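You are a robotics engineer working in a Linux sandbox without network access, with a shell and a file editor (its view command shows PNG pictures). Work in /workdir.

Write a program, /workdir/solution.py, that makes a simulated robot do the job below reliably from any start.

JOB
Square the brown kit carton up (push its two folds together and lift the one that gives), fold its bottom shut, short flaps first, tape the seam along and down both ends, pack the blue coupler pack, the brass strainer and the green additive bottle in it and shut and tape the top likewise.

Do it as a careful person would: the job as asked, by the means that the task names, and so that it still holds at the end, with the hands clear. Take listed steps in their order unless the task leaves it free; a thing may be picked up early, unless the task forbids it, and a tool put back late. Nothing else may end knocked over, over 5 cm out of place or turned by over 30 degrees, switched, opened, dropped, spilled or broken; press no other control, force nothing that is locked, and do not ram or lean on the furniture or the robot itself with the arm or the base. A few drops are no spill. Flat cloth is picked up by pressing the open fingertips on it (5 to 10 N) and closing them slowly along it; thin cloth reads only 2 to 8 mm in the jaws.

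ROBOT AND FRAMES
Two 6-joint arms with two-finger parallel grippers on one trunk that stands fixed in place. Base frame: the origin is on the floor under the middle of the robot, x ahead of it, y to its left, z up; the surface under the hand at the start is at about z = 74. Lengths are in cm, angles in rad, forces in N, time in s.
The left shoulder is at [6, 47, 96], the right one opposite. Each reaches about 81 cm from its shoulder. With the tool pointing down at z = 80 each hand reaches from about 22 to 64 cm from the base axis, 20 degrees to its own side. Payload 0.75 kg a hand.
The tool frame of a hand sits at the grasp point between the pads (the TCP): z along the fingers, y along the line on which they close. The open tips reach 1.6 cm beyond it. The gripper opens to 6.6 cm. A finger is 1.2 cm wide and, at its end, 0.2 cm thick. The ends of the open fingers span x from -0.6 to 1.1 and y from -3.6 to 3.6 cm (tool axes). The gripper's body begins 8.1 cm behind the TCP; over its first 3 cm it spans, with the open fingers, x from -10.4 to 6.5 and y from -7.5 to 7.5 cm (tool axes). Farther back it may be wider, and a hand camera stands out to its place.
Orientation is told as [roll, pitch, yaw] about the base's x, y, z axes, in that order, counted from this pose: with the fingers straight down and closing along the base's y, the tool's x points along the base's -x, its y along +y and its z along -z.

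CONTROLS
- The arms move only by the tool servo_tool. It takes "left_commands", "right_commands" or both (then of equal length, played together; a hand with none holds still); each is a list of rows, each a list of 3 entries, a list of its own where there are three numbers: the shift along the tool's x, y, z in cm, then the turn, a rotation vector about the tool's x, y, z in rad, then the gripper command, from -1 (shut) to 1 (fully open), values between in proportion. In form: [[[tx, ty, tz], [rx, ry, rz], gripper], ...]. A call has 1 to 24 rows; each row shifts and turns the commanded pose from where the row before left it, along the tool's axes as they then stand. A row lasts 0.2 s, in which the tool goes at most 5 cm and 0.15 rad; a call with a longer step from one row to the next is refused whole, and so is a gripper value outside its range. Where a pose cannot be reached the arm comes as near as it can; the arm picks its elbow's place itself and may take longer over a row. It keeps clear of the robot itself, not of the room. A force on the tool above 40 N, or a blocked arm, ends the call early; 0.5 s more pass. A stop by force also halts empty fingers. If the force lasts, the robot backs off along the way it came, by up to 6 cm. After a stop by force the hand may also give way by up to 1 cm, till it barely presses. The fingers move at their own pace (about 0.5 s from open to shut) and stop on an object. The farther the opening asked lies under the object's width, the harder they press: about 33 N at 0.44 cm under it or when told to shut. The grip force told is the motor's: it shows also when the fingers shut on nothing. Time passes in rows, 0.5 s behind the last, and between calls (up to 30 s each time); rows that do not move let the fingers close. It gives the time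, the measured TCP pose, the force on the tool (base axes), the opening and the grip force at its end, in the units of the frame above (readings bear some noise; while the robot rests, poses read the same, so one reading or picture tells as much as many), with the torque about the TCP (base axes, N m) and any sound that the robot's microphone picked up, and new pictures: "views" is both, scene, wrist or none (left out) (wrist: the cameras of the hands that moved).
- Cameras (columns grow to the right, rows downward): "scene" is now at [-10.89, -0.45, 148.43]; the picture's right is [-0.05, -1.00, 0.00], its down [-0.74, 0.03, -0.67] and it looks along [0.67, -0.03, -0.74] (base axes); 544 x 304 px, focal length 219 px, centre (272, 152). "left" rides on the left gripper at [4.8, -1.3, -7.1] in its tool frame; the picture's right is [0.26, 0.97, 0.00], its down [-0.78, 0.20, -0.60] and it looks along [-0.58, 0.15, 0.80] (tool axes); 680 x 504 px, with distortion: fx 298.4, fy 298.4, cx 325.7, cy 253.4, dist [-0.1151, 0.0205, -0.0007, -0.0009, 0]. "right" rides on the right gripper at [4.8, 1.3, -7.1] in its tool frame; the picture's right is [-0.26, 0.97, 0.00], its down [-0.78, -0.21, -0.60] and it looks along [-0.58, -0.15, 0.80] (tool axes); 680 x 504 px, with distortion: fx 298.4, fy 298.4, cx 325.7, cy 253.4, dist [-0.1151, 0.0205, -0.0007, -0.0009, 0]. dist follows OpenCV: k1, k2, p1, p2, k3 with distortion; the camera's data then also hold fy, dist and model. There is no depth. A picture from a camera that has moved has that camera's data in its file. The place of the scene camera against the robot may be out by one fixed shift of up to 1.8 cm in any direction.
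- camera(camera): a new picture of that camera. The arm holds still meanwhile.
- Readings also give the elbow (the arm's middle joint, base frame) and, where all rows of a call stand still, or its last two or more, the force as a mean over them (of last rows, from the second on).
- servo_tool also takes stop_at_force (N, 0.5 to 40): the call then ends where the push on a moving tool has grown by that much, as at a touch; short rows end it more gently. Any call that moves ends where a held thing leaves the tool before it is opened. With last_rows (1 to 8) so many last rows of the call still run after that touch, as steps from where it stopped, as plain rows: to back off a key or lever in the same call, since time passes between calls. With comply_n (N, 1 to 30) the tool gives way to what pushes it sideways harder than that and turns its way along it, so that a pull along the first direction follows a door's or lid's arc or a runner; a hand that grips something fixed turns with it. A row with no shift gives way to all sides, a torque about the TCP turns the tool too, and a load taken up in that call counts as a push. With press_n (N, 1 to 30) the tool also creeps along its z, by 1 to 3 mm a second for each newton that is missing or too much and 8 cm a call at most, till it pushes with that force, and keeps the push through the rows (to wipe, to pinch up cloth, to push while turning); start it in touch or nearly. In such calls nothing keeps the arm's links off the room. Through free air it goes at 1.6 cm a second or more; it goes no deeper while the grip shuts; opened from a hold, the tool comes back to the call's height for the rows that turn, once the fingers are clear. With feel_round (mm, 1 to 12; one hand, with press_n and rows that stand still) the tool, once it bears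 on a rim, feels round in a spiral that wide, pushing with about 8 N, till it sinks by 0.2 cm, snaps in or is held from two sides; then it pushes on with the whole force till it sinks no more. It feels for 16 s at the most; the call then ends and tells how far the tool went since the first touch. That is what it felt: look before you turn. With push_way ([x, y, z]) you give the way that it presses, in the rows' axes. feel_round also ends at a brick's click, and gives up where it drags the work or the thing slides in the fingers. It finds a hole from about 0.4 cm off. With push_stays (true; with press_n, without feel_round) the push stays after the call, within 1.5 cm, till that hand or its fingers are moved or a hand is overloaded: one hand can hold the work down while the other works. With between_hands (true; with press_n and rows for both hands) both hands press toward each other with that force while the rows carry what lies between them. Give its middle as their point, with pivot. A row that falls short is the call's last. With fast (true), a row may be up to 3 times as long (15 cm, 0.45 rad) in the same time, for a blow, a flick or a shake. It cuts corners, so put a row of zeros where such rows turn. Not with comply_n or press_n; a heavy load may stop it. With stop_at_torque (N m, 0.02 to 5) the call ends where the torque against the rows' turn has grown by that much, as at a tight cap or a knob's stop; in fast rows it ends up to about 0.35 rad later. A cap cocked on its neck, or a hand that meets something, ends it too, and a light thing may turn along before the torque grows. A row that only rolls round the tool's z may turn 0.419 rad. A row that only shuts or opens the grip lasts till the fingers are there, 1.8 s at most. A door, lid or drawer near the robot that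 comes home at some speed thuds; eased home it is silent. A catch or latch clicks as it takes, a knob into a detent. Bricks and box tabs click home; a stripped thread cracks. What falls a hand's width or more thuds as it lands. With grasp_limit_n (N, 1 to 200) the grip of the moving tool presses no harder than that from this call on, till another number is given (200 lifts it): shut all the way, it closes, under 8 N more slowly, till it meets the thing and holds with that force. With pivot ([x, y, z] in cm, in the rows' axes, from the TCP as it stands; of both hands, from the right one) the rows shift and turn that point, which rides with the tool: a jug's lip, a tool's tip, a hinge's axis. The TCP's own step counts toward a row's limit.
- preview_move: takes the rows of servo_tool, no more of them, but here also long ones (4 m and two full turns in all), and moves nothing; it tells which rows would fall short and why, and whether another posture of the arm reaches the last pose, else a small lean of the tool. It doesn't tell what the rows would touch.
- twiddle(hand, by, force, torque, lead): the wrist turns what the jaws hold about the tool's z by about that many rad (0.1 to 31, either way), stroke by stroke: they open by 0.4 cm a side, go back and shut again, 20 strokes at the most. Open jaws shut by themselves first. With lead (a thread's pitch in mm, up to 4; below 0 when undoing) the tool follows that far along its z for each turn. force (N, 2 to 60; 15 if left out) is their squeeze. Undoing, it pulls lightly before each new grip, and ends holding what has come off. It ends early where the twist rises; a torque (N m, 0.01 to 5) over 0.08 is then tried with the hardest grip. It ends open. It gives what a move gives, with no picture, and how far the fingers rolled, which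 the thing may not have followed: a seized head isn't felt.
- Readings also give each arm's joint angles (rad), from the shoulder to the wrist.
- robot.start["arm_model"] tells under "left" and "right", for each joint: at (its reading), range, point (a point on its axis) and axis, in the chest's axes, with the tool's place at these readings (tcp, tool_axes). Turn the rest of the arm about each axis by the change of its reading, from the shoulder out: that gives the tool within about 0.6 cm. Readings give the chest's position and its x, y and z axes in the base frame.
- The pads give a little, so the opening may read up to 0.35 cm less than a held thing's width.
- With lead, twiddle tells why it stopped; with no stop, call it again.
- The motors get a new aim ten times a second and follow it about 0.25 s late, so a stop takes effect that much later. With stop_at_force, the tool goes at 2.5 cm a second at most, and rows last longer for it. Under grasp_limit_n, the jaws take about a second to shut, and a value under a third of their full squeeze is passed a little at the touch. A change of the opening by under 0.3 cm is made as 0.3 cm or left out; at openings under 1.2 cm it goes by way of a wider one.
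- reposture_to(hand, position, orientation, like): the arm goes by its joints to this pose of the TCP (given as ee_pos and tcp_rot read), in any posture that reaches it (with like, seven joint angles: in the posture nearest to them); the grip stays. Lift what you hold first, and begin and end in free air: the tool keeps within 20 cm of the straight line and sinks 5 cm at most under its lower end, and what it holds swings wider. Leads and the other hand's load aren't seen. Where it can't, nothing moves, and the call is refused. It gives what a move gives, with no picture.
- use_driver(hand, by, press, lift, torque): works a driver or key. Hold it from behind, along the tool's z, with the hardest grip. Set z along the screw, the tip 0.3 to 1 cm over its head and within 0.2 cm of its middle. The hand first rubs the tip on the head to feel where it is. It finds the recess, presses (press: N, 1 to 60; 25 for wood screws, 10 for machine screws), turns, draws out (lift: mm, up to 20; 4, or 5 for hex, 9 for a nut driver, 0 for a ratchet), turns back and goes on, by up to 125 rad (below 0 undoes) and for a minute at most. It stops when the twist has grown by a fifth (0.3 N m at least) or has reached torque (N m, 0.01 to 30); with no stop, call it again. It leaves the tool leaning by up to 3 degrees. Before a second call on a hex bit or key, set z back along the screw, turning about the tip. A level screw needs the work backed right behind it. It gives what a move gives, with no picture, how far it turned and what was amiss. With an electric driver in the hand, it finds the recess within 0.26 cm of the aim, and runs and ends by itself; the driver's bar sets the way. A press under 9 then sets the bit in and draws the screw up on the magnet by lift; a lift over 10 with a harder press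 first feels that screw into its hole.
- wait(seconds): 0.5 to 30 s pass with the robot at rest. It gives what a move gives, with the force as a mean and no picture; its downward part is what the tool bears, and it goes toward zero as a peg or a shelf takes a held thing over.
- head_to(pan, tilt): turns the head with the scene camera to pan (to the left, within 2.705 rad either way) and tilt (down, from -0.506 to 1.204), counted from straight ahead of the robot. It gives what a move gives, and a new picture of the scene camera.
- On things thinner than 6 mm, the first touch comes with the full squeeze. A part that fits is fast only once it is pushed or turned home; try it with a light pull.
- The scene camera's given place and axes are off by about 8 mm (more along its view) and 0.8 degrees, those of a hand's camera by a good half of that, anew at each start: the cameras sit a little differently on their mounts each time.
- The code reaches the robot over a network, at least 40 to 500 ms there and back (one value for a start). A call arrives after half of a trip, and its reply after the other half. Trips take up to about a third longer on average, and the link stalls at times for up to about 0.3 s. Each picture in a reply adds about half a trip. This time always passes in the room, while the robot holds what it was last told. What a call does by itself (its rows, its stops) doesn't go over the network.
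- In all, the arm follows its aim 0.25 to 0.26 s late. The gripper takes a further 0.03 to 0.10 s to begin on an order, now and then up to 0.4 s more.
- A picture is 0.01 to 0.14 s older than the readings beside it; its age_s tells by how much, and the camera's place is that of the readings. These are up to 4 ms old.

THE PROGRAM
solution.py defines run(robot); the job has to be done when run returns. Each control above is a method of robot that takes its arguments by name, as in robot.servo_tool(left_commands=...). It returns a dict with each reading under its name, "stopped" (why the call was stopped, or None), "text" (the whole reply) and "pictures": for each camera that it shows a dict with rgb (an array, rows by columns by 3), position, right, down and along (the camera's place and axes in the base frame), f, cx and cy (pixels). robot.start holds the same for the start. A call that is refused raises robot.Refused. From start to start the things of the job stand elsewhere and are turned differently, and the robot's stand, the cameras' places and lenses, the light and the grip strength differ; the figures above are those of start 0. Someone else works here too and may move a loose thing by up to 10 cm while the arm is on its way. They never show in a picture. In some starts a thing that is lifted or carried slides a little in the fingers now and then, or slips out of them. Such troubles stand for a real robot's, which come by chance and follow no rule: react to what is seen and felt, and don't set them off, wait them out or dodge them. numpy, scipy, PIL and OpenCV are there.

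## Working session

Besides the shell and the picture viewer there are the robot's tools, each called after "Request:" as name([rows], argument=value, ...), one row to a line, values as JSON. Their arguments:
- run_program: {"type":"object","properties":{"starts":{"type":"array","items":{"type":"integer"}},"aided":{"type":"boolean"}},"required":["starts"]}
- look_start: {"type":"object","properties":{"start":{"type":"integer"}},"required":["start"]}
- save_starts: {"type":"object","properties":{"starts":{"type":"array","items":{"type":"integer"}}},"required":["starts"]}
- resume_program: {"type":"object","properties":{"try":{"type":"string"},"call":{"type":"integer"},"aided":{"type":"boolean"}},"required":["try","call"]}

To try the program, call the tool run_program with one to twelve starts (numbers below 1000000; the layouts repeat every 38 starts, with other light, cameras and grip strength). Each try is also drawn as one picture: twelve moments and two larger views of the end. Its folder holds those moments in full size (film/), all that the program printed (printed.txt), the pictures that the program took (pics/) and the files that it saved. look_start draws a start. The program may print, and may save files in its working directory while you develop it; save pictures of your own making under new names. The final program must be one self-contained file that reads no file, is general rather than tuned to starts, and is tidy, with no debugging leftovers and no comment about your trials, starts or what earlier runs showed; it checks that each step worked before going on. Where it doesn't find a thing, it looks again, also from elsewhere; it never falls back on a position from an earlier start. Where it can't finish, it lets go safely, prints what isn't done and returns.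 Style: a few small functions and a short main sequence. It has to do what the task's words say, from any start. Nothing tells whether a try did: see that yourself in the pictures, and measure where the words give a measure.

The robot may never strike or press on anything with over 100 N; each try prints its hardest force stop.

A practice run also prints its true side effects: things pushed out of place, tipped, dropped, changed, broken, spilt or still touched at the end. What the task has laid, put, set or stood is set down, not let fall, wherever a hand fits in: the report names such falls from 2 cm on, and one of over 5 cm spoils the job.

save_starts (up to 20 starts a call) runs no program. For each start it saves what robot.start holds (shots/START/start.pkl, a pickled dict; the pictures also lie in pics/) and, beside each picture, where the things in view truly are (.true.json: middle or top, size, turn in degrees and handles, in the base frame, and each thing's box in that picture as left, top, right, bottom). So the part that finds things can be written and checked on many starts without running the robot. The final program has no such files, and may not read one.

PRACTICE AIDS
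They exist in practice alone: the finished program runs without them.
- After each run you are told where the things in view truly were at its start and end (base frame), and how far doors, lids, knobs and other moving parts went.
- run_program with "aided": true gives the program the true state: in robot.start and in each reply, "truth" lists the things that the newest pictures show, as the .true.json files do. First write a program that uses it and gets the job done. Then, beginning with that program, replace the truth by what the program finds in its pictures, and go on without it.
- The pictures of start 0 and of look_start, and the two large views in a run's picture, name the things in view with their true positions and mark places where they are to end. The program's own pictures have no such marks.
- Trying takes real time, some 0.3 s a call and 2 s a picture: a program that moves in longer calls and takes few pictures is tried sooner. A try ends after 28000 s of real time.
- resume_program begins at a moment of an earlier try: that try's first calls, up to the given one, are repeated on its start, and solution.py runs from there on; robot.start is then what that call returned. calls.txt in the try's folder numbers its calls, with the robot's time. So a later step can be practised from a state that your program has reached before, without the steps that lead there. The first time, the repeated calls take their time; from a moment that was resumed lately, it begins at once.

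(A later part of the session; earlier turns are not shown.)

View /workdir/runs/099_start298/film.png

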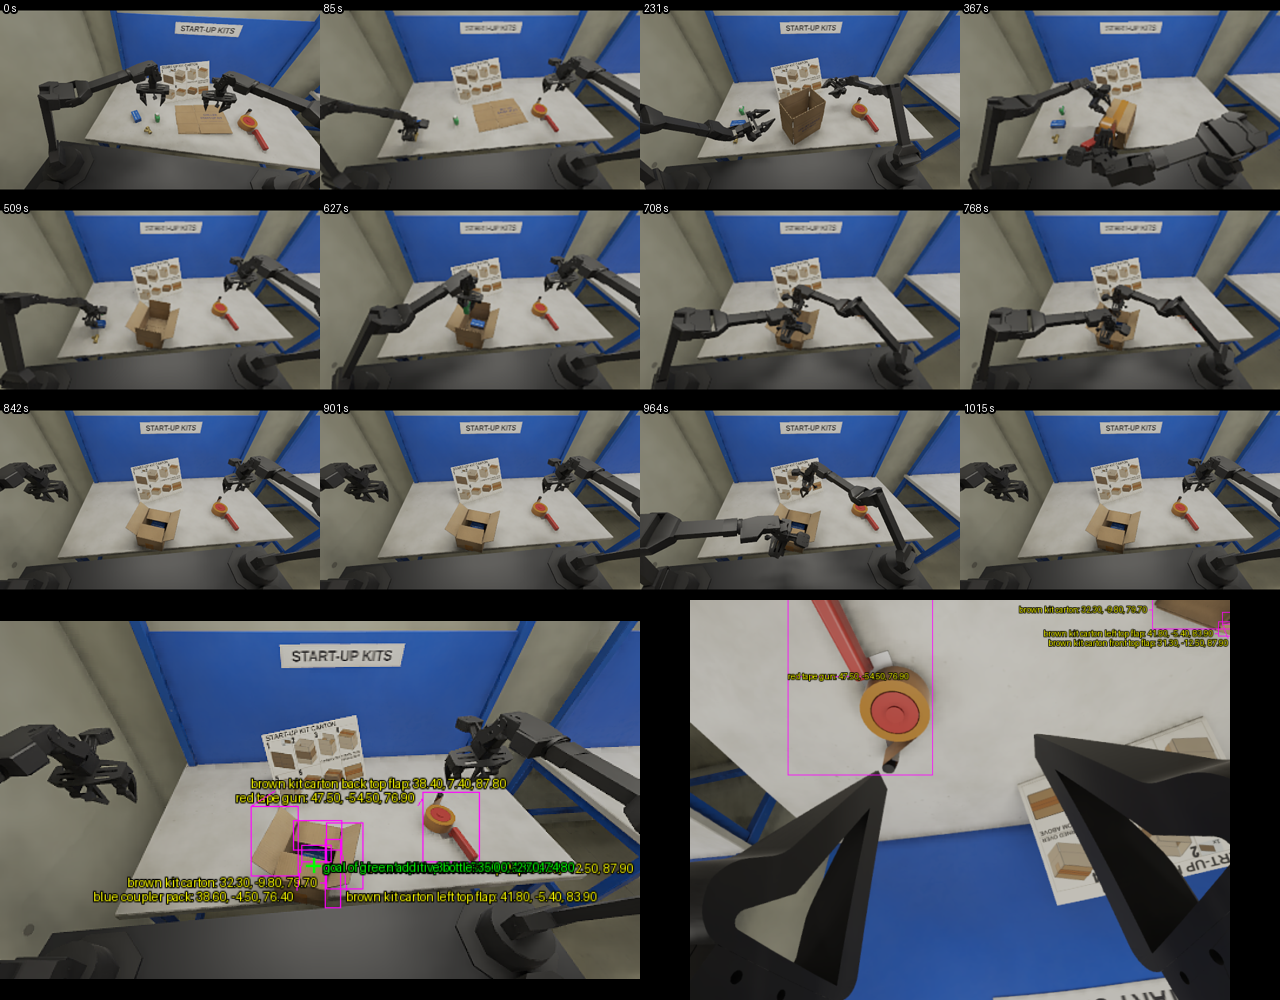

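View /workdir/runs/099_start301/film.png

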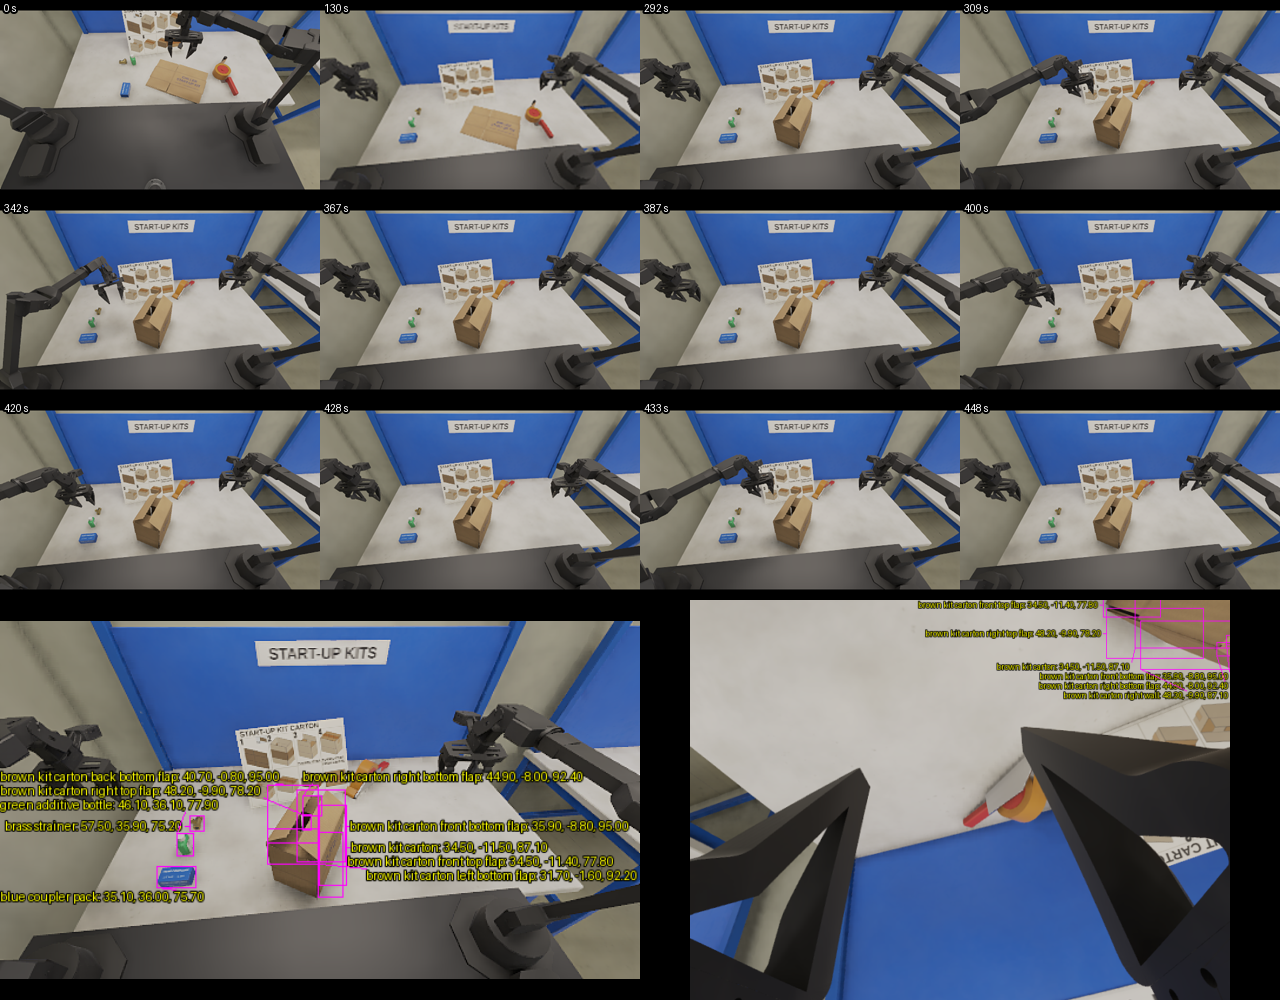

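```bash
cd /workdir && cat dev/pick.py dev/mot.py
```

```text
# ---------------------------------------------------------------- picking and placing

PLATE = (frame([0, 0, 80]), (19, 60, 5))
HEADROOM, FLOOR = 4.5, TABLE + 0.7
LOOKOUTS = [('left', (30, 28, 110), (45, 22)), ('left', (34, 10, 112), (48, 0)), ('left', (40, 16, 110), (26, 8)),
            ('right', (30, -48, 110), (44, -52))]


def search(rig, thing):
    """Frame of a thing on the table, from the scene camera or else from a hand's."""
    seen = best_sighting(rig, [rig.look('scene')], thing)
    for hand, eye, aim in LOOKOUTS:
        if not seen:
            rig.travel(views='both', **{'left': REST, 'right': REST, hand: [gaze(hand, eye, (*aim, TABLE), 0)]})
            seen = best_sighting(rig, rig.views(), thing)
    if not seen:
        raise Stuck('the %s is not to be seen' % thing.name)
    return seen.frame


def within(rig, T):
    """Whether a thing at T is in the standing carton."""
    return rig.shape is upright and (np.abs(carry(inv(on_table(*rig.carton[:3])), T[:3, 3])) < [11, 7.5, 10]).all()


def best_sighting(rig, views, thing):
    boards, level = rig.shape and rig.shape(rig.carton), FLOOR if thing in rig.kit and within(rig, rig.kit[thing]) else TABLE
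    sightings = (find_thing(view, thing, level=level, boards=boards, last=rig.kit.get(thing)) for view in views)
    return min(filter(None, sightings), key=lambda s: s.misfit, default=None)


def hand_points(opening):
    """Points all over the hand, in its tool frame."""
    taper = [(z, min((1.6 - z) / 5.6, 1)) for z in np.arange(1.6, -8, -0.8)]
    half = np.vstack([block((-0.25 - 2.45 * k, 0.8 + 1.9 * k), [opening / 2 + 0.2 + 2.1 * k], [z]) for z, k in taper] + [
        block((-1.6, 1.6), np.arange(0.5, 7.6), (-8, -9.9)), block(np.arange(2.4, 6.5), [2.2], (-7.2, -9.2)),
        block(np.arange(-11, -2), [2.2], (-9.8, -13.6)), block((-2.5, 2.5), [2.5], np.arange(-21, -10))])
    return np.vstack([half, half * [1, -1, 1]])


def thing_points(thing):
    return block(*[np.linspace(-h, h, 5) for h in thing.half])


def room(points, boxes):
    """The least distance of the points from the boxes."""
    frames, halves = (np.array(v) for v in zip(*boxes))
    return (np.abs((points - frames[:, None, :3, 3]) @ frames[:, :3, :3]) - halves[:, None]).max(2).min()


def squeeze(points, boxes):
    """A cost that grows as the points near the boxes."""
    return 3 * np.exp(-2 * room(points, boxes))


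def grasps(thing, T):
    """Ways to take a thing that lies at T, the plainest first: awkwardness, tool frame and width."""
    found, ground = [], T[2, 3] - np.abs(T[2, :3]) @ thing.half
    for point, axis, width in thing.grips:
        closing = T[:3, :3] @ axis
        if abs(closing[2]) < 0.1:
            for side, pitch, roll in itertools.product((-1, 1), np.linspace(-0.64, 0.64, 9), np.linspace(-0.24, 0.24, 5)):
                G = tool(carry(T, point), -Z, side * closing) @ frame(0, turn(X, roll) @ turn(Y, pitch)) @ frame(0.75 * Z - TIP)
                lift = max(ground + 0.45 - carry(G, HULL)[:, 2].min(), 0)
                if lift < 0.7:
                    found.append((0.1 * np.linalg.norm(point) + 4 * abs(roll) + 0.6 * pitch ** 2, frame(lift * Z) @ G, width))
    return sorted(found, key=lambda g: g[0])


def effort(way, points, boxes):
    """The cost of a way to the left hand, and the turn of its wrist at the start."""
    joints = np.array([(postures('left', T) or [HIGH])[0] for T in way])
    if (joints[:, 2:] < [0.55, -2, 0.2, -2.8]).any() or (joints[:, 2:] > [3, 2, 2, 2.8]).any():
        return np.inf, 0
    return squeeze(np.vstack([carry(T, points) for T in way]), boxes), joints[0] @ [1, 0, 0, -1, 0, -1]


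def plan_transfer(thing, T, spots, boxes, near):
    """The cost of the best way to take a thing at T and to set it on one of the spots for it,
    and that way (the two tool frames and the thing's width) or None."""
    rest = resting(thing, max(thing.rests, key=lambda R: R[2] @ T[2, :3]))
    places = [(worse + squeeze(carry(spot @ rest, thing_points(thing)), boxes), spot @ rest) for worse, spot in spots(T)]
    best, places = (9, None), sorted(places, key=lambda place: place[0])[:48]
    for awkward, G, width in grasps(thing, T):
        taking, wrist = effort([G, G @ frame(-9 * Z)], hand_points(6.6), boxes)
        taking += awkward + 0.2 * max(carry(G, HULL)[:, 0].max() - max(58, T[0, 3] + 3), 0) * (T[1, 3] < 30)
        taking += 0.04 * np.linalg.norm((G - near)[:3, :3])
        for worse, P in places:
            if taking + worse < best[0]:
                down = P @ inv(T) @ G
                setting, turned = effort([down] + [eased('left', frame(h * Z) @ down) for h in (5, 11)],
                                         hand_points(min(width + 1.2, 6.6)), boxes)
                cost = taking + worse + setting + 0.05 * abs(turned - wrist)
                if cost < best[0] and abs(turned - wrist) < 2.6:
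                    best = cost, (G, down, width)
    return best


def drag(rig, starts, shift, grip=1):
    """Press the fingertips of one or both hands on a thing and slide it over the table."""
    def over(T, height):
        return {h: eased(h, frame(height * Z) @ T @ start) for h, start in starts.items()}
    still = np.eye(4)
    rig.grip.update(dict.fromkeys(starts, grip))
    rig.travel(**{h: [over(still, 8)[h], over(still, 0)[h], over(shift, 0)[h]] for h in starts})
    rig.move(speed=10, **over(still, 0.6))
    rig.move(speed=1.5, push=dict.fromkeys(starts, -9 * Z), **over(still, 0))
    rig.move(speed=7, rest=1, **over(shift, 0))
    rig.move(speed=3, push=dict.fromkeys(starts, 0 * Z), **over(shift, 1))
    rig.move(**over(shift, 10))


def plan_for(rig, thing, spots, boxes):
    return plan_transfer(thing, rig.kit[thing], spots, obstacles(rig, thing, boxes), rig.target('left'))


def obstacles(rig, thing, boxes):
    return boxes + [PLATE] + [(T, other.half) for other, T in rig.kit.items() if other is not thing]


def hover(rig, thing, spots, boxes):
    """Hold the left hand over a thing till its own camera sees it where the plan has it."""
    deep = within(rig, rig.kit[thing])
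    fresh, searched = False, deep
    for _ in range(7):
        T, plan = rig.kit[thing], plan_for(rig, thing, spots, boxes)[1]
        if plan is None and deep:
            break
        if plan is None:
            toward = unit((SHOULDER['left'] - T[:3, 3]) * [1, 1, 0])
            drag(rig, {'left': tips(T[:3, 3] + (T[2, 3] - TABLE) * Z, -Z, toward)}, frame(7 * toward), grip=-0.5)
            rig.kit[thing], fresh, searched = frame(7 * toward) @ T, False, False
            continue
        above = eased('left', frame(14 * Z) @ plan[0]) if deep else plan[0] @ frame(-9 * Z)
        if fresh and np.linalg.norm((above - rig.target('left'))[:3] * [5, 5, 5, 1]) < 3:
            return plan
        rig.grip['left'] = 1
        rig.travel(views='wrist', left=rig.solve('left', above, postures('left', above)[0]))
        fresh = best_sighting(rig, rig.views(), thing)
        if fresh:
            rig.kit[thing] = fresh.frame
        elif searched:
            return plan
        else:
            rig.travel(left=REST)
            rig.kit[thing], searched = search(rig, thing), True
    raise Stuck('the hand finds no way to the %s' % thing.name)


def way_over(start, end, points, boxes):
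    """Tool frames from over the start to over the end: low, but over the boxes with room for a load that slides."""
    level = [blend(start, end, t) for t in np.linspace(0, 1, 13)]
    lifts = [max([2.5] + [h + HEADROOM for h in range(1, 22, 2) if room(carry(frame(h * Z) @ T, points), boxes) < 2])
             for T in level]
    lifts = np.maximum.accumulate(np.maximum(lifts, lifts[1:] + [0]))
    ups = [frame(h * Z) @ T for h, T in zip(lifts, level)] + [frame(h * Z) @ end for h in np.linspace(lifts[-1], 2.5, 4)]
    return [eased('left', T, 59.3) for T in ups]


def lower(rig, stops, slack):
    """Take the left hand down through its stops, as long as nothing holds it up by more than the slack."""
    for stop in stops:
        if stop is stops[-1]:
            rig.trim('left')
        rig.move(speed=4 if stop is stops[-1] else 7, rest=1, left=stop)
        if rig.lag('left')[2] > slack:
            raise Stuck('the hand meets something on its way down')


def transfer(rig, thing, spots, boxes):
    """Pick a thing up with the left hand and set it down on one of the spots, or else carry it back."""
    def held():
        return abs(rig.width('left') - width) < 0.9
    G, down, width = hover(rig, thing, spots, boxes)
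    boxes = obstacles(rig, thing, boxes)
    rig.move(speed=10, rest=1, views='wrist', left=[G @ frame(-8 * Z), G @ frame(-3.5 * Z)])
    if not in_place(rig.views()[0], thing, rig.kit[thing]):
        raise Stuck('the %s has been moved' % thing.name)
    lower(rig, [G], 0.9)
    rig.jaws(force=13, left=0)
    if not held():
        rig.jaws(left=6.6)
        raise Stuck('the %s was not grasped' % thing.name)
    inside = inv(G) @ rig.kit[thing]
    way = way_over(G, down, np.vstack([hand_points(width), carry(inside, thing_points(thing))]), boxes)
    try:
        rig.move(speed=14, left=way[:-3])
        if rig.shape and not stays(rig):
            raise Stuck('the carton has been moved')
        lower(rig, way[-3:] + [down], 1.5)
    except Stuck:
        if held():
            rig.move(speed=10, left=way_over(G, rig.target('left'), hand_points(6.6) + 4 * Z, boxes)[::-1])
            raise
    if not held():
        raise Stuck('the %s slipped out of the hand' % thing.name)
    rig.jaws(left=min(width + 1.1, 6.6))
    rig.kit[thing] = down @ inside
    rig.move(speed=10, left=way[:-5:-1] + [eased('left', frame(max(way[-4][2, 3] - down[2, 3], 8) * Z) @ down)])


# ---------------------------------------------------------------- motion

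FRICTION = np.array([0.003, 0.017, 0.009, 0.003, 0.0055, 0.004])
SAG = np.array([0, 0.0033, 0.0018, 0.013, 0.011, 0])
GIVE = np.array([0.007, 0.004, 0.004, 0.0113, 0.008, 0.09])
TIP = np.array([0.3, 0, 1.6])
HULL = np.array([[x, s * y, z] for s in (-1, 1) for x, y, z in (
    (0.3, 3.6, 1.6), (2.7, 5.7, -4), (-2.7, 5.7, -4), (1.6, 7.5, -8), (-1.6, 7.5, -8), (6.4, 2.2, -8),
    (-10.2, 2.2, -9.8), (-11.2, 2.2, -12), (3, 3, -21), (-3, 3, -21))])
REST = np.array([0.1, -0.25, 1.85, 0, 1.3, 0])


class Stuck(Exception):
    """A step of the job can't be done."""


class Rig:
    """The robot, with its calibration and with moves to true poses in the base frame."""

    def __init__(self, robot):
        self.robot, self.reply = robot, robot.start
        self.cal = {'scene': np.zeros(6), 'left': np.zeros(13), 'right': np.zeros(13)}
        self.aim = {h: self.read_pose(h) for h in SIDE}
        self.goal = {h: self.joints(h) for h in SIDE}
        self.lead = {h: np.zeros(6) for h in SIDE}
        self.grip = {h: 1.0 for h in SIDE}
        self.push = {h: np.zeros(3) for h in SIDE}
        self.point = {h: TIP for h in SIDE}
        self.load = {h: [] for h in SIDE}
        self.hull = {h: HULL for h in SIDE}
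        self.tall = self.shape = self.carton = self.home = self.held = None
        self.kit = {}
        self.heard = ''

    def anchor(self, *hands):
        """Command the present poses outright, so that the commanded poses are known."""
        for hand in hands:
            self.relax(hand)
            q = self.goal[hand] - SAG * own_weight(hand, self.goal[hand])
            T = self.aim[hand] = forward(hand, q)
            try:
                self.reply = self.robot.reposture_to(hand=hand, position=T[:3, 3].tolist(), like=np.insert(q, 2, 0).tolist(),
                                                     orientation=Rotation.from_matrix(T[:3, :3] @ DOWN).as_euler('xyz').tolist())
            except self.robot.Refused:
                self.aim[hand] = self.read_pose(hand)

    def read_pose(self, hand):
        return frame(self.reply[hand + '_ee_pos'], Rotation.from_euler('xyz', self.reply[hand + '_tcp_rot']).as_matrix() @ DOWN)

    def joints(self, hand):
        return np.delete(self.reply[hand + '_joint angles'], 2)

    def pose(self, hand):
        return true_pose(hand, self.joints(hand), self.cal[hand])

    def target(self, hand):
        return true_pose(hand, self.goal[hand], self.cal[hand])

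    def tip(self, hand):
        return carry(self.pose(hand), TIP)

    def lag(self, hand):
        """How far the fingertips, or the point that works in their place, are from where they were sent."""
        return carry(self.pose(hand) - self.target(hand), self.point[hand])

    def views(self):
        return [View(n, p, self.joints(n) if n in SIDE else None).correct(self.cal) for n, p in self.reply['pictures'].items()]

    def look(self, name):
        picture = self.robot.camera(camera=name)['pictures'][name]
        return View(name, picture, self.joints(name) if name in SIDE else None).correct(self.cal)

    def solve(self, hand, T, near):
        q = inverse(hand, T, near)
        if q is None:
            raise Stuck('the %s hand cannot reach %s' % (hand, T[:3, 3].round(1)))
        return np.clip(q - joint_error(hand, q, self.cal[hand]), LOW, HIGH)

    def track(self, hand, q, stop):
        """Joint vectors on the way to a stop: straight to a frame, or by the joints to a joint vector."""
        if stop.ndim == 1:
            return np.linspace(q, stop, 13)
        start, path = true_pose(hand, q, self.cal[hand]), [q]
        for t in np.linspace(0, 1, 13)[1:]:
            path.append(self.solve(hand, blend(start, stop, t), path[-1]))

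    def plan(self, stops, speed):
        """One joint vector a row for each hand; the hands pass their stops together."""
        paths = {h: [self.goal[h]] for h in stops}
        for k in range(max(map(len, stops.values()))):
            for h, s in stops.items():
                paths[h].extend(self.track(h, paths[h][-1], s[min(k, len(s) - 1)])[1:])
        cost = 1e-6
        for h, path in paths.items():
            T = np.array([forward(h, q) for q in path])
            D = inv(T[:-1]) @ T[1:]
            cost = np.maximum.reduce([cost + np.zeros(len(D)), np.linalg.norm(D[:, :3, 3], axis=1) / (0.2 * speed),
                                      np.linalg.norm(rotvec(D[:, :3, :3]), axis=1) / min(0.11, 0.012 * speed),
                                      np.abs(np.diff(path, axis=0)).max(1) / 0.15])
        clock = np.r_[0, np.cumsum(cost)]
        ticks = np.linspace(0, clock[-1], int(np.ceil(clock[-1])) + 1)[1:]
        return {h: np.column_stack([np.interp(ticks, clock, j) for j in np.transpose(p)]) for h, p in paths.items()}

    def rows(self, hand, path, pushes):
        """Servo rows along a joint path, led by what friction, weight and the wanted push hold back."""
        rows = []
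        for q, self.push[hand] in zip(path, pushes):
            step = q - self.goal[hand]
            most = np.minimum(10 * np.abs(step), 1.3 * FRICTION)
            self.lead[hand] = self.lead[hand] + np.clip(np.sign(step) * FRICTION - self.lead[hand], -most, most)
            strain = GIVE * torques(hand, q, [(self.point[hand], self.push[hand])] + self.load[hand]) - SAG * own_weight(hand, q)
            D = inv(self.aim[hand]) @ forward(hand, np.clip(q + self.lead[hand] + strain, LOW, HIGH))
            shift, spin = D[:3, 3], rotvec(D[:3, :3])
            shift, spin = shift / max(1, np.linalg.norm(shift) / 4.95), spin / max(1, np.linalg.norm(spin) / 0.149)
            self.goal[hand], self.aim[hand] = q, self.aim[hand] @ nudge(np.r_[shift, spin])
            rows.append([shift.tolist(), spin.tolist(), float(self.grip[hand])])
        return rows

    def attempt(self, left=None, right=None, speed=18.0, views='none', rest=0, push=None, **options):
        """Move one or both hands through their stops. False if the robot stopped on the way."""
        stops = {h: s if isinstance(s, list) else [s] for h, s in (('left', left), ('right', right)) if s is not None}
        paths = {h: np.vstack([p] + [p[-1]] * rest) for h, p in self.plan(stops, speed).items()}
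        count = len(next(iter(paths.values())))
        share = np.minimum(np.arange(1, count + 1) / (count - rest), 1)[:, None]
        pushes = {h: self.push[h] * (1 - share) + (push or self.push).get(h, self.push[h]) * share for h in stops}
        self.heard = ''
        for k in range(0, count, 24):
            commands = {h + '_commands': self.rows(h, p[k:k + 24], pushes[h][k:k + 24]) for h, p in paths.items()}
            self.reply = self.robot.servo_tool(views=views if k + 24 >= count else 'none', **commands, **options)
            self.heard += self.reply.get('heard', '')
            if self.reply['stopped'] or any('out of reach' in key for key in self.reply):
                self.anchor(*SIDE)
                return False
        return True

    def move(self, tries=1, **motion):
        if not any(self.attempt(**motion) for _ in range(tries)):
            raise Stuck('an arm was stopped on its way')

    def floor(self, points):
        """The height under which a travelling hand might meet something."""
        x = points[:, 0]
        height = np.maximum(np.where(x < 22, 13.0, 9.5), np.minimum(1.6 * (x - 58), 30) * (np.abs(points[:, 1] + 20) < 38))
        if self.tall is not None:
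            U, extent = self.tall
            height = np.maximum(height, (extent[2] + 1.5) * (np.abs(carry(inv(U), points))[:, :2] < extent[:2] + 5).all(1))
        return TABLE + height

    def clear_path(self, hand, end):
        """Joint vectors to the end: over everything on the table, and off the other arm's side."""
        def hull(q):
            return carry(true_pose(hand, q, self.cal[hand]), self.hull[hand])
        path = np.linspace(self.goal[hand], end, 13)
        inmost = min(4, *((SIDE[hand] * hull(q)[:, 1]).min() - 1 for q in path[[0, -1]]))
        lift = np.zeros(len(path))
        for k, q in enumerate(path):
            while (SIDE[hand] * hull(q)[:, 1]).min() < inmost:
                q[0] -= 0.02
            while lift[k] < 1 and (lambda p: (p[:, 2] < self.floor(p)).any())(hull(q - lift[k] * np.eye(6)[1])):
                lift[k] += 0.02
        path[:, 1] -= np.minimum(np.maximum.accumulate(lift), np.maximum.accumulate(lift[::-1])[::-1])
        return [*path, end]

    def travel(self, speed=22.0, views='none', **ways):
        """Take hands through free air to joint vectors, or to the first frames of the ways that they are to follow."""
        ends = {h: self.posture(h, w) if isinstance(w, list) else w for h, w in ways.items()}
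        self.move(speed=speed, views=views, rest=int(views != 'none'), **{h: self.clear_path(h, q) for h, q in ends.items()})
        for h, q in ends.items():
            if np.abs(self.joints(h) - q).max() > 1.5:
                raise Stuck('the %s wrist took another posture' % h)

    def posture(self, hand, way):
        """The joint vector at the first frame from which the whole way is followed best."""
        def cost(q):
            path = [q]
            for T in way[1:]:
                path.extend(self.track(hand, path[-1], T))
            pinched = np.maximum(0.12 - np.minimum(path - LOW, HIGH - path), 0).max(0).sum()
            return 200 * pinched + np.abs(q - self.goal[hand]).sum() + np.abs(q[3:]).sum() / 2
        options = [self.solve(hand, way[0], q) for q in postures(hand, way[0]) or [self.goal[hand]]]
        return min(options, key=cost)

    def trim(self, *hands, within=0.15):
        """Work off what friction and load have left of the last move."""
        for _ in range(3):
            off = [h for h in hands if within < np.linalg.norm((self.pose(h) - self.target(h))[:3, 3]) < 1.5]
            if not off:
                break
            for h in off:
                error = self.goal[h] - self.joints(h)
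                pull = np.where(error * self.lead[h] < 0, np.sign(error) * FRICTION * 0.8, self.lead[h] + error)
                self.lead[h] = np.where(np.abs(error) > 0.0015, pull, self.lead[h])
            self.move(rest=1, **{h: self.goal[h] for h in off})

    def relax(self, *hands):
        """Stop pressing: aim at where the hands are."""
        for h in hands:
            self.goal[h], self.lead[h], self.push[h] = self.joints(h), np.zeros(6), np.zeros(3)

    def jaws(self, force=200, **openings):
        """Set the openings in cm and wait for the fingers."""
        self.grip.update({h: w / 3.3 - 1 for h, w in openings.items()})
        return self.attempt(rest=3, grasp_limit_n=force, **{h: self.goal[h] for h in openings})

    def width(self, hand):
        return self.reply[hand + '_grip_width']


def tips(p, along, camera):
    """Tool frame with the fingertips at p, pointing along one direction, the camera toward another."""
    return tool(p, along, np.cross(along, camera)) @ frame(-TIP)


def eased(hand, T, reach=58.5, point=TIP):
    """The tool frame leant about its fingertips, or another point, toward the shoulder till the arm reaches it."""
    shoulder, pivot = SHOULDER[hand], carry(T, point)
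    for _ in range(120):
        wrist = carry(T, -HAND * Z)
        if np.linalg.norm(wrist - shoulder) < reach:
            break
        T = frame(pivot, turn(unit(np.cross(pivot - wrist, pivot - shoulder)), 0.01)) @ frame(-pivot) @ T
    return T


def gaze(hand, eye, target, roll):
    """Tool frame that puts the hand's camera at eye, with the target seen just clear of the fingers."""
    camera = np.array([4.8, -1.3 * SIDE[hand], -7.1])
    line = tool(camera, [-0.2, 0.05 * SIDE[hand], 1], Y)
    return tool(eye, np.subtract(target, eye), Y) @ frame(0, turn(Z, roll)) @ inv(line)
```

```bash
cd /workdir && ls runs/099_start301 runs/099_start301/film; sed -n 140,175p runs/099_start301/calls.txt | cut -c1-200; cat mk; cat dev/picmap.py dev/recal.py
```

```text
runs/099_start301:
calls.txt
film
film.png
pics
printed.txt
solution.py

runs/099_start301/film:
00_0s.png
01_130s.png
02_292s.png
03_309s.png
04_342s.png
05_367s.png
06_387s.png
07_400s.png
08_420s.png
09_428s.png
10_433s.png
11_448s.png
140 256.3 s servo_tool
141 256.4 s camera
142 262.2 s servo_tool
143 265.4 s servo_tool
144 267.8 s servo_tool
145 269.3 s servo_tool
146 270.9 s servo_tool
147 272.9 s servo_tool
148 273.9 s servo_tool
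149 274.0 s camera
150 278.4 s servo_tool
151 279.2 s reposture_to
152 279.9 s reposture_to
153 280.7 s reposture_to
154 281.5 s reposture_to
155 282.9 s servo_tool
156 284.5 s servo_tool
157 286.3 s servo_tool
158 287.9 s servo_tool
159 291.9 s servo_tool
160 292.0 s camera
161 294.1 s servo_tool
162 294.2 s camera
163 295.9 s servo_tool
164 298.1 s servo_tool
165 300.7 s servo_tool
166 303.5 s servo_tool
167 304.8 s servo_tool
168 304.9 s camera
169 306.6 s servo_tool
170 308.7 s servo_tool
171 311.2 s servo_tool
172 313.9 s servo_tool
173 314.9 s reposture_to
174 315.8 s reposture_to
175 317.1 s servo_tool
#!/usr/bin/env python3
import sys,glob,pickle,base64,py_compile,os
os.chdir('/workdir'); a=sys.argv[1:]; res='RESUME=None\n'
if a and a[0]=='-r':
    _n,_,_s=a[1].partition('.'); d=sorted(glob.glob('runs/%03d_start%s'%(int(_n),_s or '*')))[0]; n=int(a[2]); a=a[3:]
    e=[e for e in pickle.load(open(d+'/log.pkl','rb')) if e.get('n')==n][0]
    res='RESUME=%r\n'%base64.b64encode(pickle.dumps((n,e['rig']))); print('resume',d,n)
base=open('dev/BASE').read().split()
open('solution.py','w').write(''.join(open(f'dev/{f}.py').read() for f in base+a)+res+'LAST=%s\nHALT=%s\nFIX=%r\n'%(os.environ.get('LAST',12),os.environ.get('HALT',0),os.environ.get('FIX',''))+open('dev/dbg.py').read())
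py_compile.compile('solution.py',doraise=True)
if sys.argv[1:2]==['-r'] and not os.environ.get('NODRY'): sys.stdout.flush(); os.system('python3 dev/dry.py %s %s | tail -25'%tuple(sys.argv[2:4]))
# picmap.py RUN [from]: scene picture number -> call number of a plain run
import sys,glob,os
n,_,s=sys.argv[1].partition('.'); d=glob.glob('/workdir/runs/%03d_start%s'%(int(n),s))[0]
C=[l.split() for l in open(d+'/calls.txt')]; cams=[(int(c[0]),c[1]) for c in C if c[3] in('camera','head_to')]
P=[int(os.path.basename(f)[:3]) for f in sorted(glob.glob(d+'/pics/*_scene.png'))]; P=[p for p in P if p]
print(len(P),len(cams)); print(*['%d->%d(%ss)'%(p,c,t) for p,(c,t) in zip(P[::-1],cams[::-1]) if p>=int(sys.argv[2])][::-1])
# recal.py RUN CALL STEP SHAPE x y yaw angles.. : fake log.pkl for a plain run (needs save_starts); resume with FIX='rig.anchor(*SIDE)' NODRY=1
exec(open('/workdir/dev/off.py').read())
from PIL import Image
d=rundir(sys.argv[1]); S=pickle.load(open('shots/%s/start.pkl'%sys.argv[1].split('.')[1],'rb'))
def pic(f):
    p=json.load(open(f[:-4]+'.json')); p['rgb']=np.array(Image.open(f).convert('RGB')); return p
views=[]
for h in SIDE:
    M=View(h,S['pictures'][h],qq(S,h)).mount
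    for f in sorted(glob.glob(d+'/pics/*_%s.png'%h))[1:6]:
        p=pic(f); views.append(View(h,p,postures(h,View('scene',p,None).pose@inv(M))[0]))
sc=sorted(glob.glob(d+'/pics/*_scene.png'))
views.append(View('scene',pic(sc[2]),None))
class R: start=S
rig=Rig(R); rig.cal=adjust(views,find_flat(views[-1])); print(rig.cal)
rig.home=find_thing(View('scene',pic(sc[3]),None).correct(rig.cal),GUN).frame; print(place_of(rig.home))
rig.step=int(sys.argv[3]); rig.shape=None if sys.argv[4]=='None' else sys.argv[4]; rig.carton=np.array(sys.argv[5:],float)
pickle.dump([dict(n=int(sys.argv[2]),rig={k:v for k,v in vars(rig).items() if k not in('robot','reply')},r={})],open(d+'/log.pkl','wb'))
```

```bash
cd /workdir && python dev/picmap.py 99.301 0; ls runs/099_start301/pics/*.png | tail -40 | xargs -n1 basename | tr '\n' ' '; echo; python dev/picmap.py 99.298 0;  ls runs/099_start298/pics/*.png | tail -70 | xargs -n1 basename | tr '\n' ' '; cat dev/mont.py
```

```text
75 35
218->4(5.1s) 219->10(25.8s) 227->12(38.8s) 229->13(39.0s) 230->28(64.5s) 231->45(95.0s) 232->63(130.2s) 233->65(131.5s) 235->66(132.3s) 236->74(144.8s) 237->75(145.6s) 238->77(148.7s) 239->98(186.0s) 247->100(189.8s) 249->114(208.0s) 250->117(214.9s) 251->119(220.5s) 252->134(242.2s) 253->141(256.4s) 255->149(274.0s) 256->160(292.0s) 257->162(294.2s) 258->168(304.9s) 259->180(323.0s) 267->182(325.3s) 269->188(336.1s) 270->200(354.1s) 271->202(356.3s) 272->208(367.1s) 273->220(385.2s) 275->222(387.4s) 276->228(398.1s) 277->240(416.2s) 278->242(418.4s) 279->248(429.2s)
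255_scene.png 256_left.png 256_right.png 256_scene.png 257_left.png 257_right.png 257_scene.png 258_left.png 258_right.png 258_scene.png 259_left.png 259_right.png 259_scene.png 267_scene.png 269_scene.png 270_left.png 270_right.png 270_scene.png 271_left.png 271_right.png 271_scene.png 272_left.png 272_right.png 272_scene.png 273_left.png 273_right.png 273_scene.png 275_scene.png 276_left.png 276_right.png 276_scene.png 277_left.png 277_right.png 277_scene.png 278_left.png 278_right.png 278_scene.png 279_left.png 279_right.png 279_scene.png 
58 58
4->4(5.8s) 13->10(29.0s) 16->12(42.3s) 17->13(42.7s) 39->30(72.8s) 57->44(99.5s) 78->61(130.5s) 80->63(132.3s) 81->64(133.3s) 90->72(147.9s) 91->73(148.9s) 100->81(162.9s) 101->82(163.9s) 103->84(167.4s) 126->104(206.6s) 128->106(210.7s) 143->120(230.8s) 146->123(238.3s) 148->125(244.3s) 162->138(265.7s) 170->145(281.2s) 182->156(303.6s) 185->159(313.1s) 227->197(400.9s) 229->199(402.3s) 230->200(403.0s) 235->205(423.7s) 250->219(447.8s) 254->223(460.7s) 258->227(472.9s) 261->230(481.7s) 262->231(482.4s) 273->241(514.1s) 281->249(531.7s) 282->250(532.4s) 294->261(573.6s) 303->270(592.9s) 304->271(593.6s) 314->280(627.6s) 325->291(647.2s) 326->292(647.9s) 331->297(665.4s) 333->299(670.3s) 353->318(721.1s) 355->320(724.4s) 357->322(729.3s) 377->341(779.5s) 379->343(782.9s) 381->345(787.9s) 401->364(838.6s) 403->366(842.0s) 405->368(846.9s) 425->387(897.7s) 427->389(900.8s) 429->391(905.6s) 449->410(955.7s) 451->412(959.2s) 453->414(964.0s)
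040_left.png 041_left.png 057_scene.png 058_left.png 059_left.png 061_left.png 078_scene.png 080_scene.png 081_scene.png 090_scene.png 091_scene.png 100_scene.png 101_scene.png 103_scene.png 126_scene.png 128_scene.png 143_scene.png 146_scene.png 148_scene.png 162_scene.png 170_scene.png 172_right.png 182_scene.png 185_scene.png 227_scene.png 229_scene.png 230_scene.png 231_right.png 235_scene.png 250_scene.png 254_scene.png 258_scene.png 261_scene.png 262_scene.png 264_left.png 265_left.png 266_left.png 273_scene.png 281_scene.png 282_scene.png 284_left.png 285_left.png 286_left.png 294_scene.png 303_scene.png 304_scene.png 306_left.png 308_left.png 309_left.png 314_scene.png 325_scene.png 326_scene.png 328_left.png 331_scene.png 333_scene.png 353_scene.png 355_scene.png 357_scene.png 377_scene.png 379_scene.png 381_scene.png 401_scene.png 403_scene.png 405_scene.png 425_scene.png 427_scene.png 429_scene.png 449_scene.png 451_scene.png 453_scene.png import sys,cv2,numpy as np,glob,os
# usage: mont.py out cols scale files...
out,cols,sc=sys.argv[1],int(sys.argv[2]),float(sys.argv[3])
ims=[]
for f in sys.argv[4:]:
    im=cv2.imread(f)
    if 'ROT' in os.environ and im.shape[1]==680: im=im[::-1,::-1].copy()
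    if 'CROP' in os.environ:
        a,b,c,d=map(int,os.environ['CROP'].split(',')); im=im[b:d,a:c]
    im=cv2.resize(im,None,fx=sc,fy=sc,interpolation=cv2.INTER_CUBIC if sc>1 else cv2.INTER_AREA)
    cv2.putText(im,os.path.basename(f)[:-4],(3,14),0,0.5,(0,255,255),1)
    ims.append(im)
H=max(i.shape[0] for i in ims);W=max(i.shape[1] for i in ims)
ims=[np.pad(i,((0,H-i.shape[0]),(0,W-i.shape[1]),(0,0))) for i in ims]
while len(ims)%cols: ims.append(ims[0]*0)
cv2.imwrite(out,np.vstack([np.hstack(ims[i:i+cols]) for i in range(0,len(ims),cols)]))
```

```bash
cd /workdir && P=runs/099_start298/pics; python dev/mont.py tmp/a.png 3 0.7 $P/284_left.png $P/306_left.png $P/308_left.png $P/309_left.png $P/328_left.png $P/314_scene.png $P/325_scene.png $P/333_scene.png $P/353_scene.png; P=runs/099_start301/pics; ls $P/*.png | head -40 | xargs -n1 basename | tr '\n' ' '
```

```text
000_left.png 000_right.png 000_scene.png 004_scene.png 005_left.png 005_right.png 006_left.png 006_right.png 008_left.png 008_right.png 010_left.png 010_right.png 011_left.png 011_right.png 013_scene.png 016_scene.png 017_scene.png 018_left.png 019_left.png 036_scene.png 037_left.png 038_left.png 058_scene.png 059_left.png 060_left.png 062_left.png 081_scene.png 083_scene.png 084_scene.png 093_scene.png 094_scene.png 096_scene.png 120_scene.png 122_scene.png 137_scene.png 140_scene.png 142_scene.png 158_scene.png 166_scene.png 168_right.png 
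```

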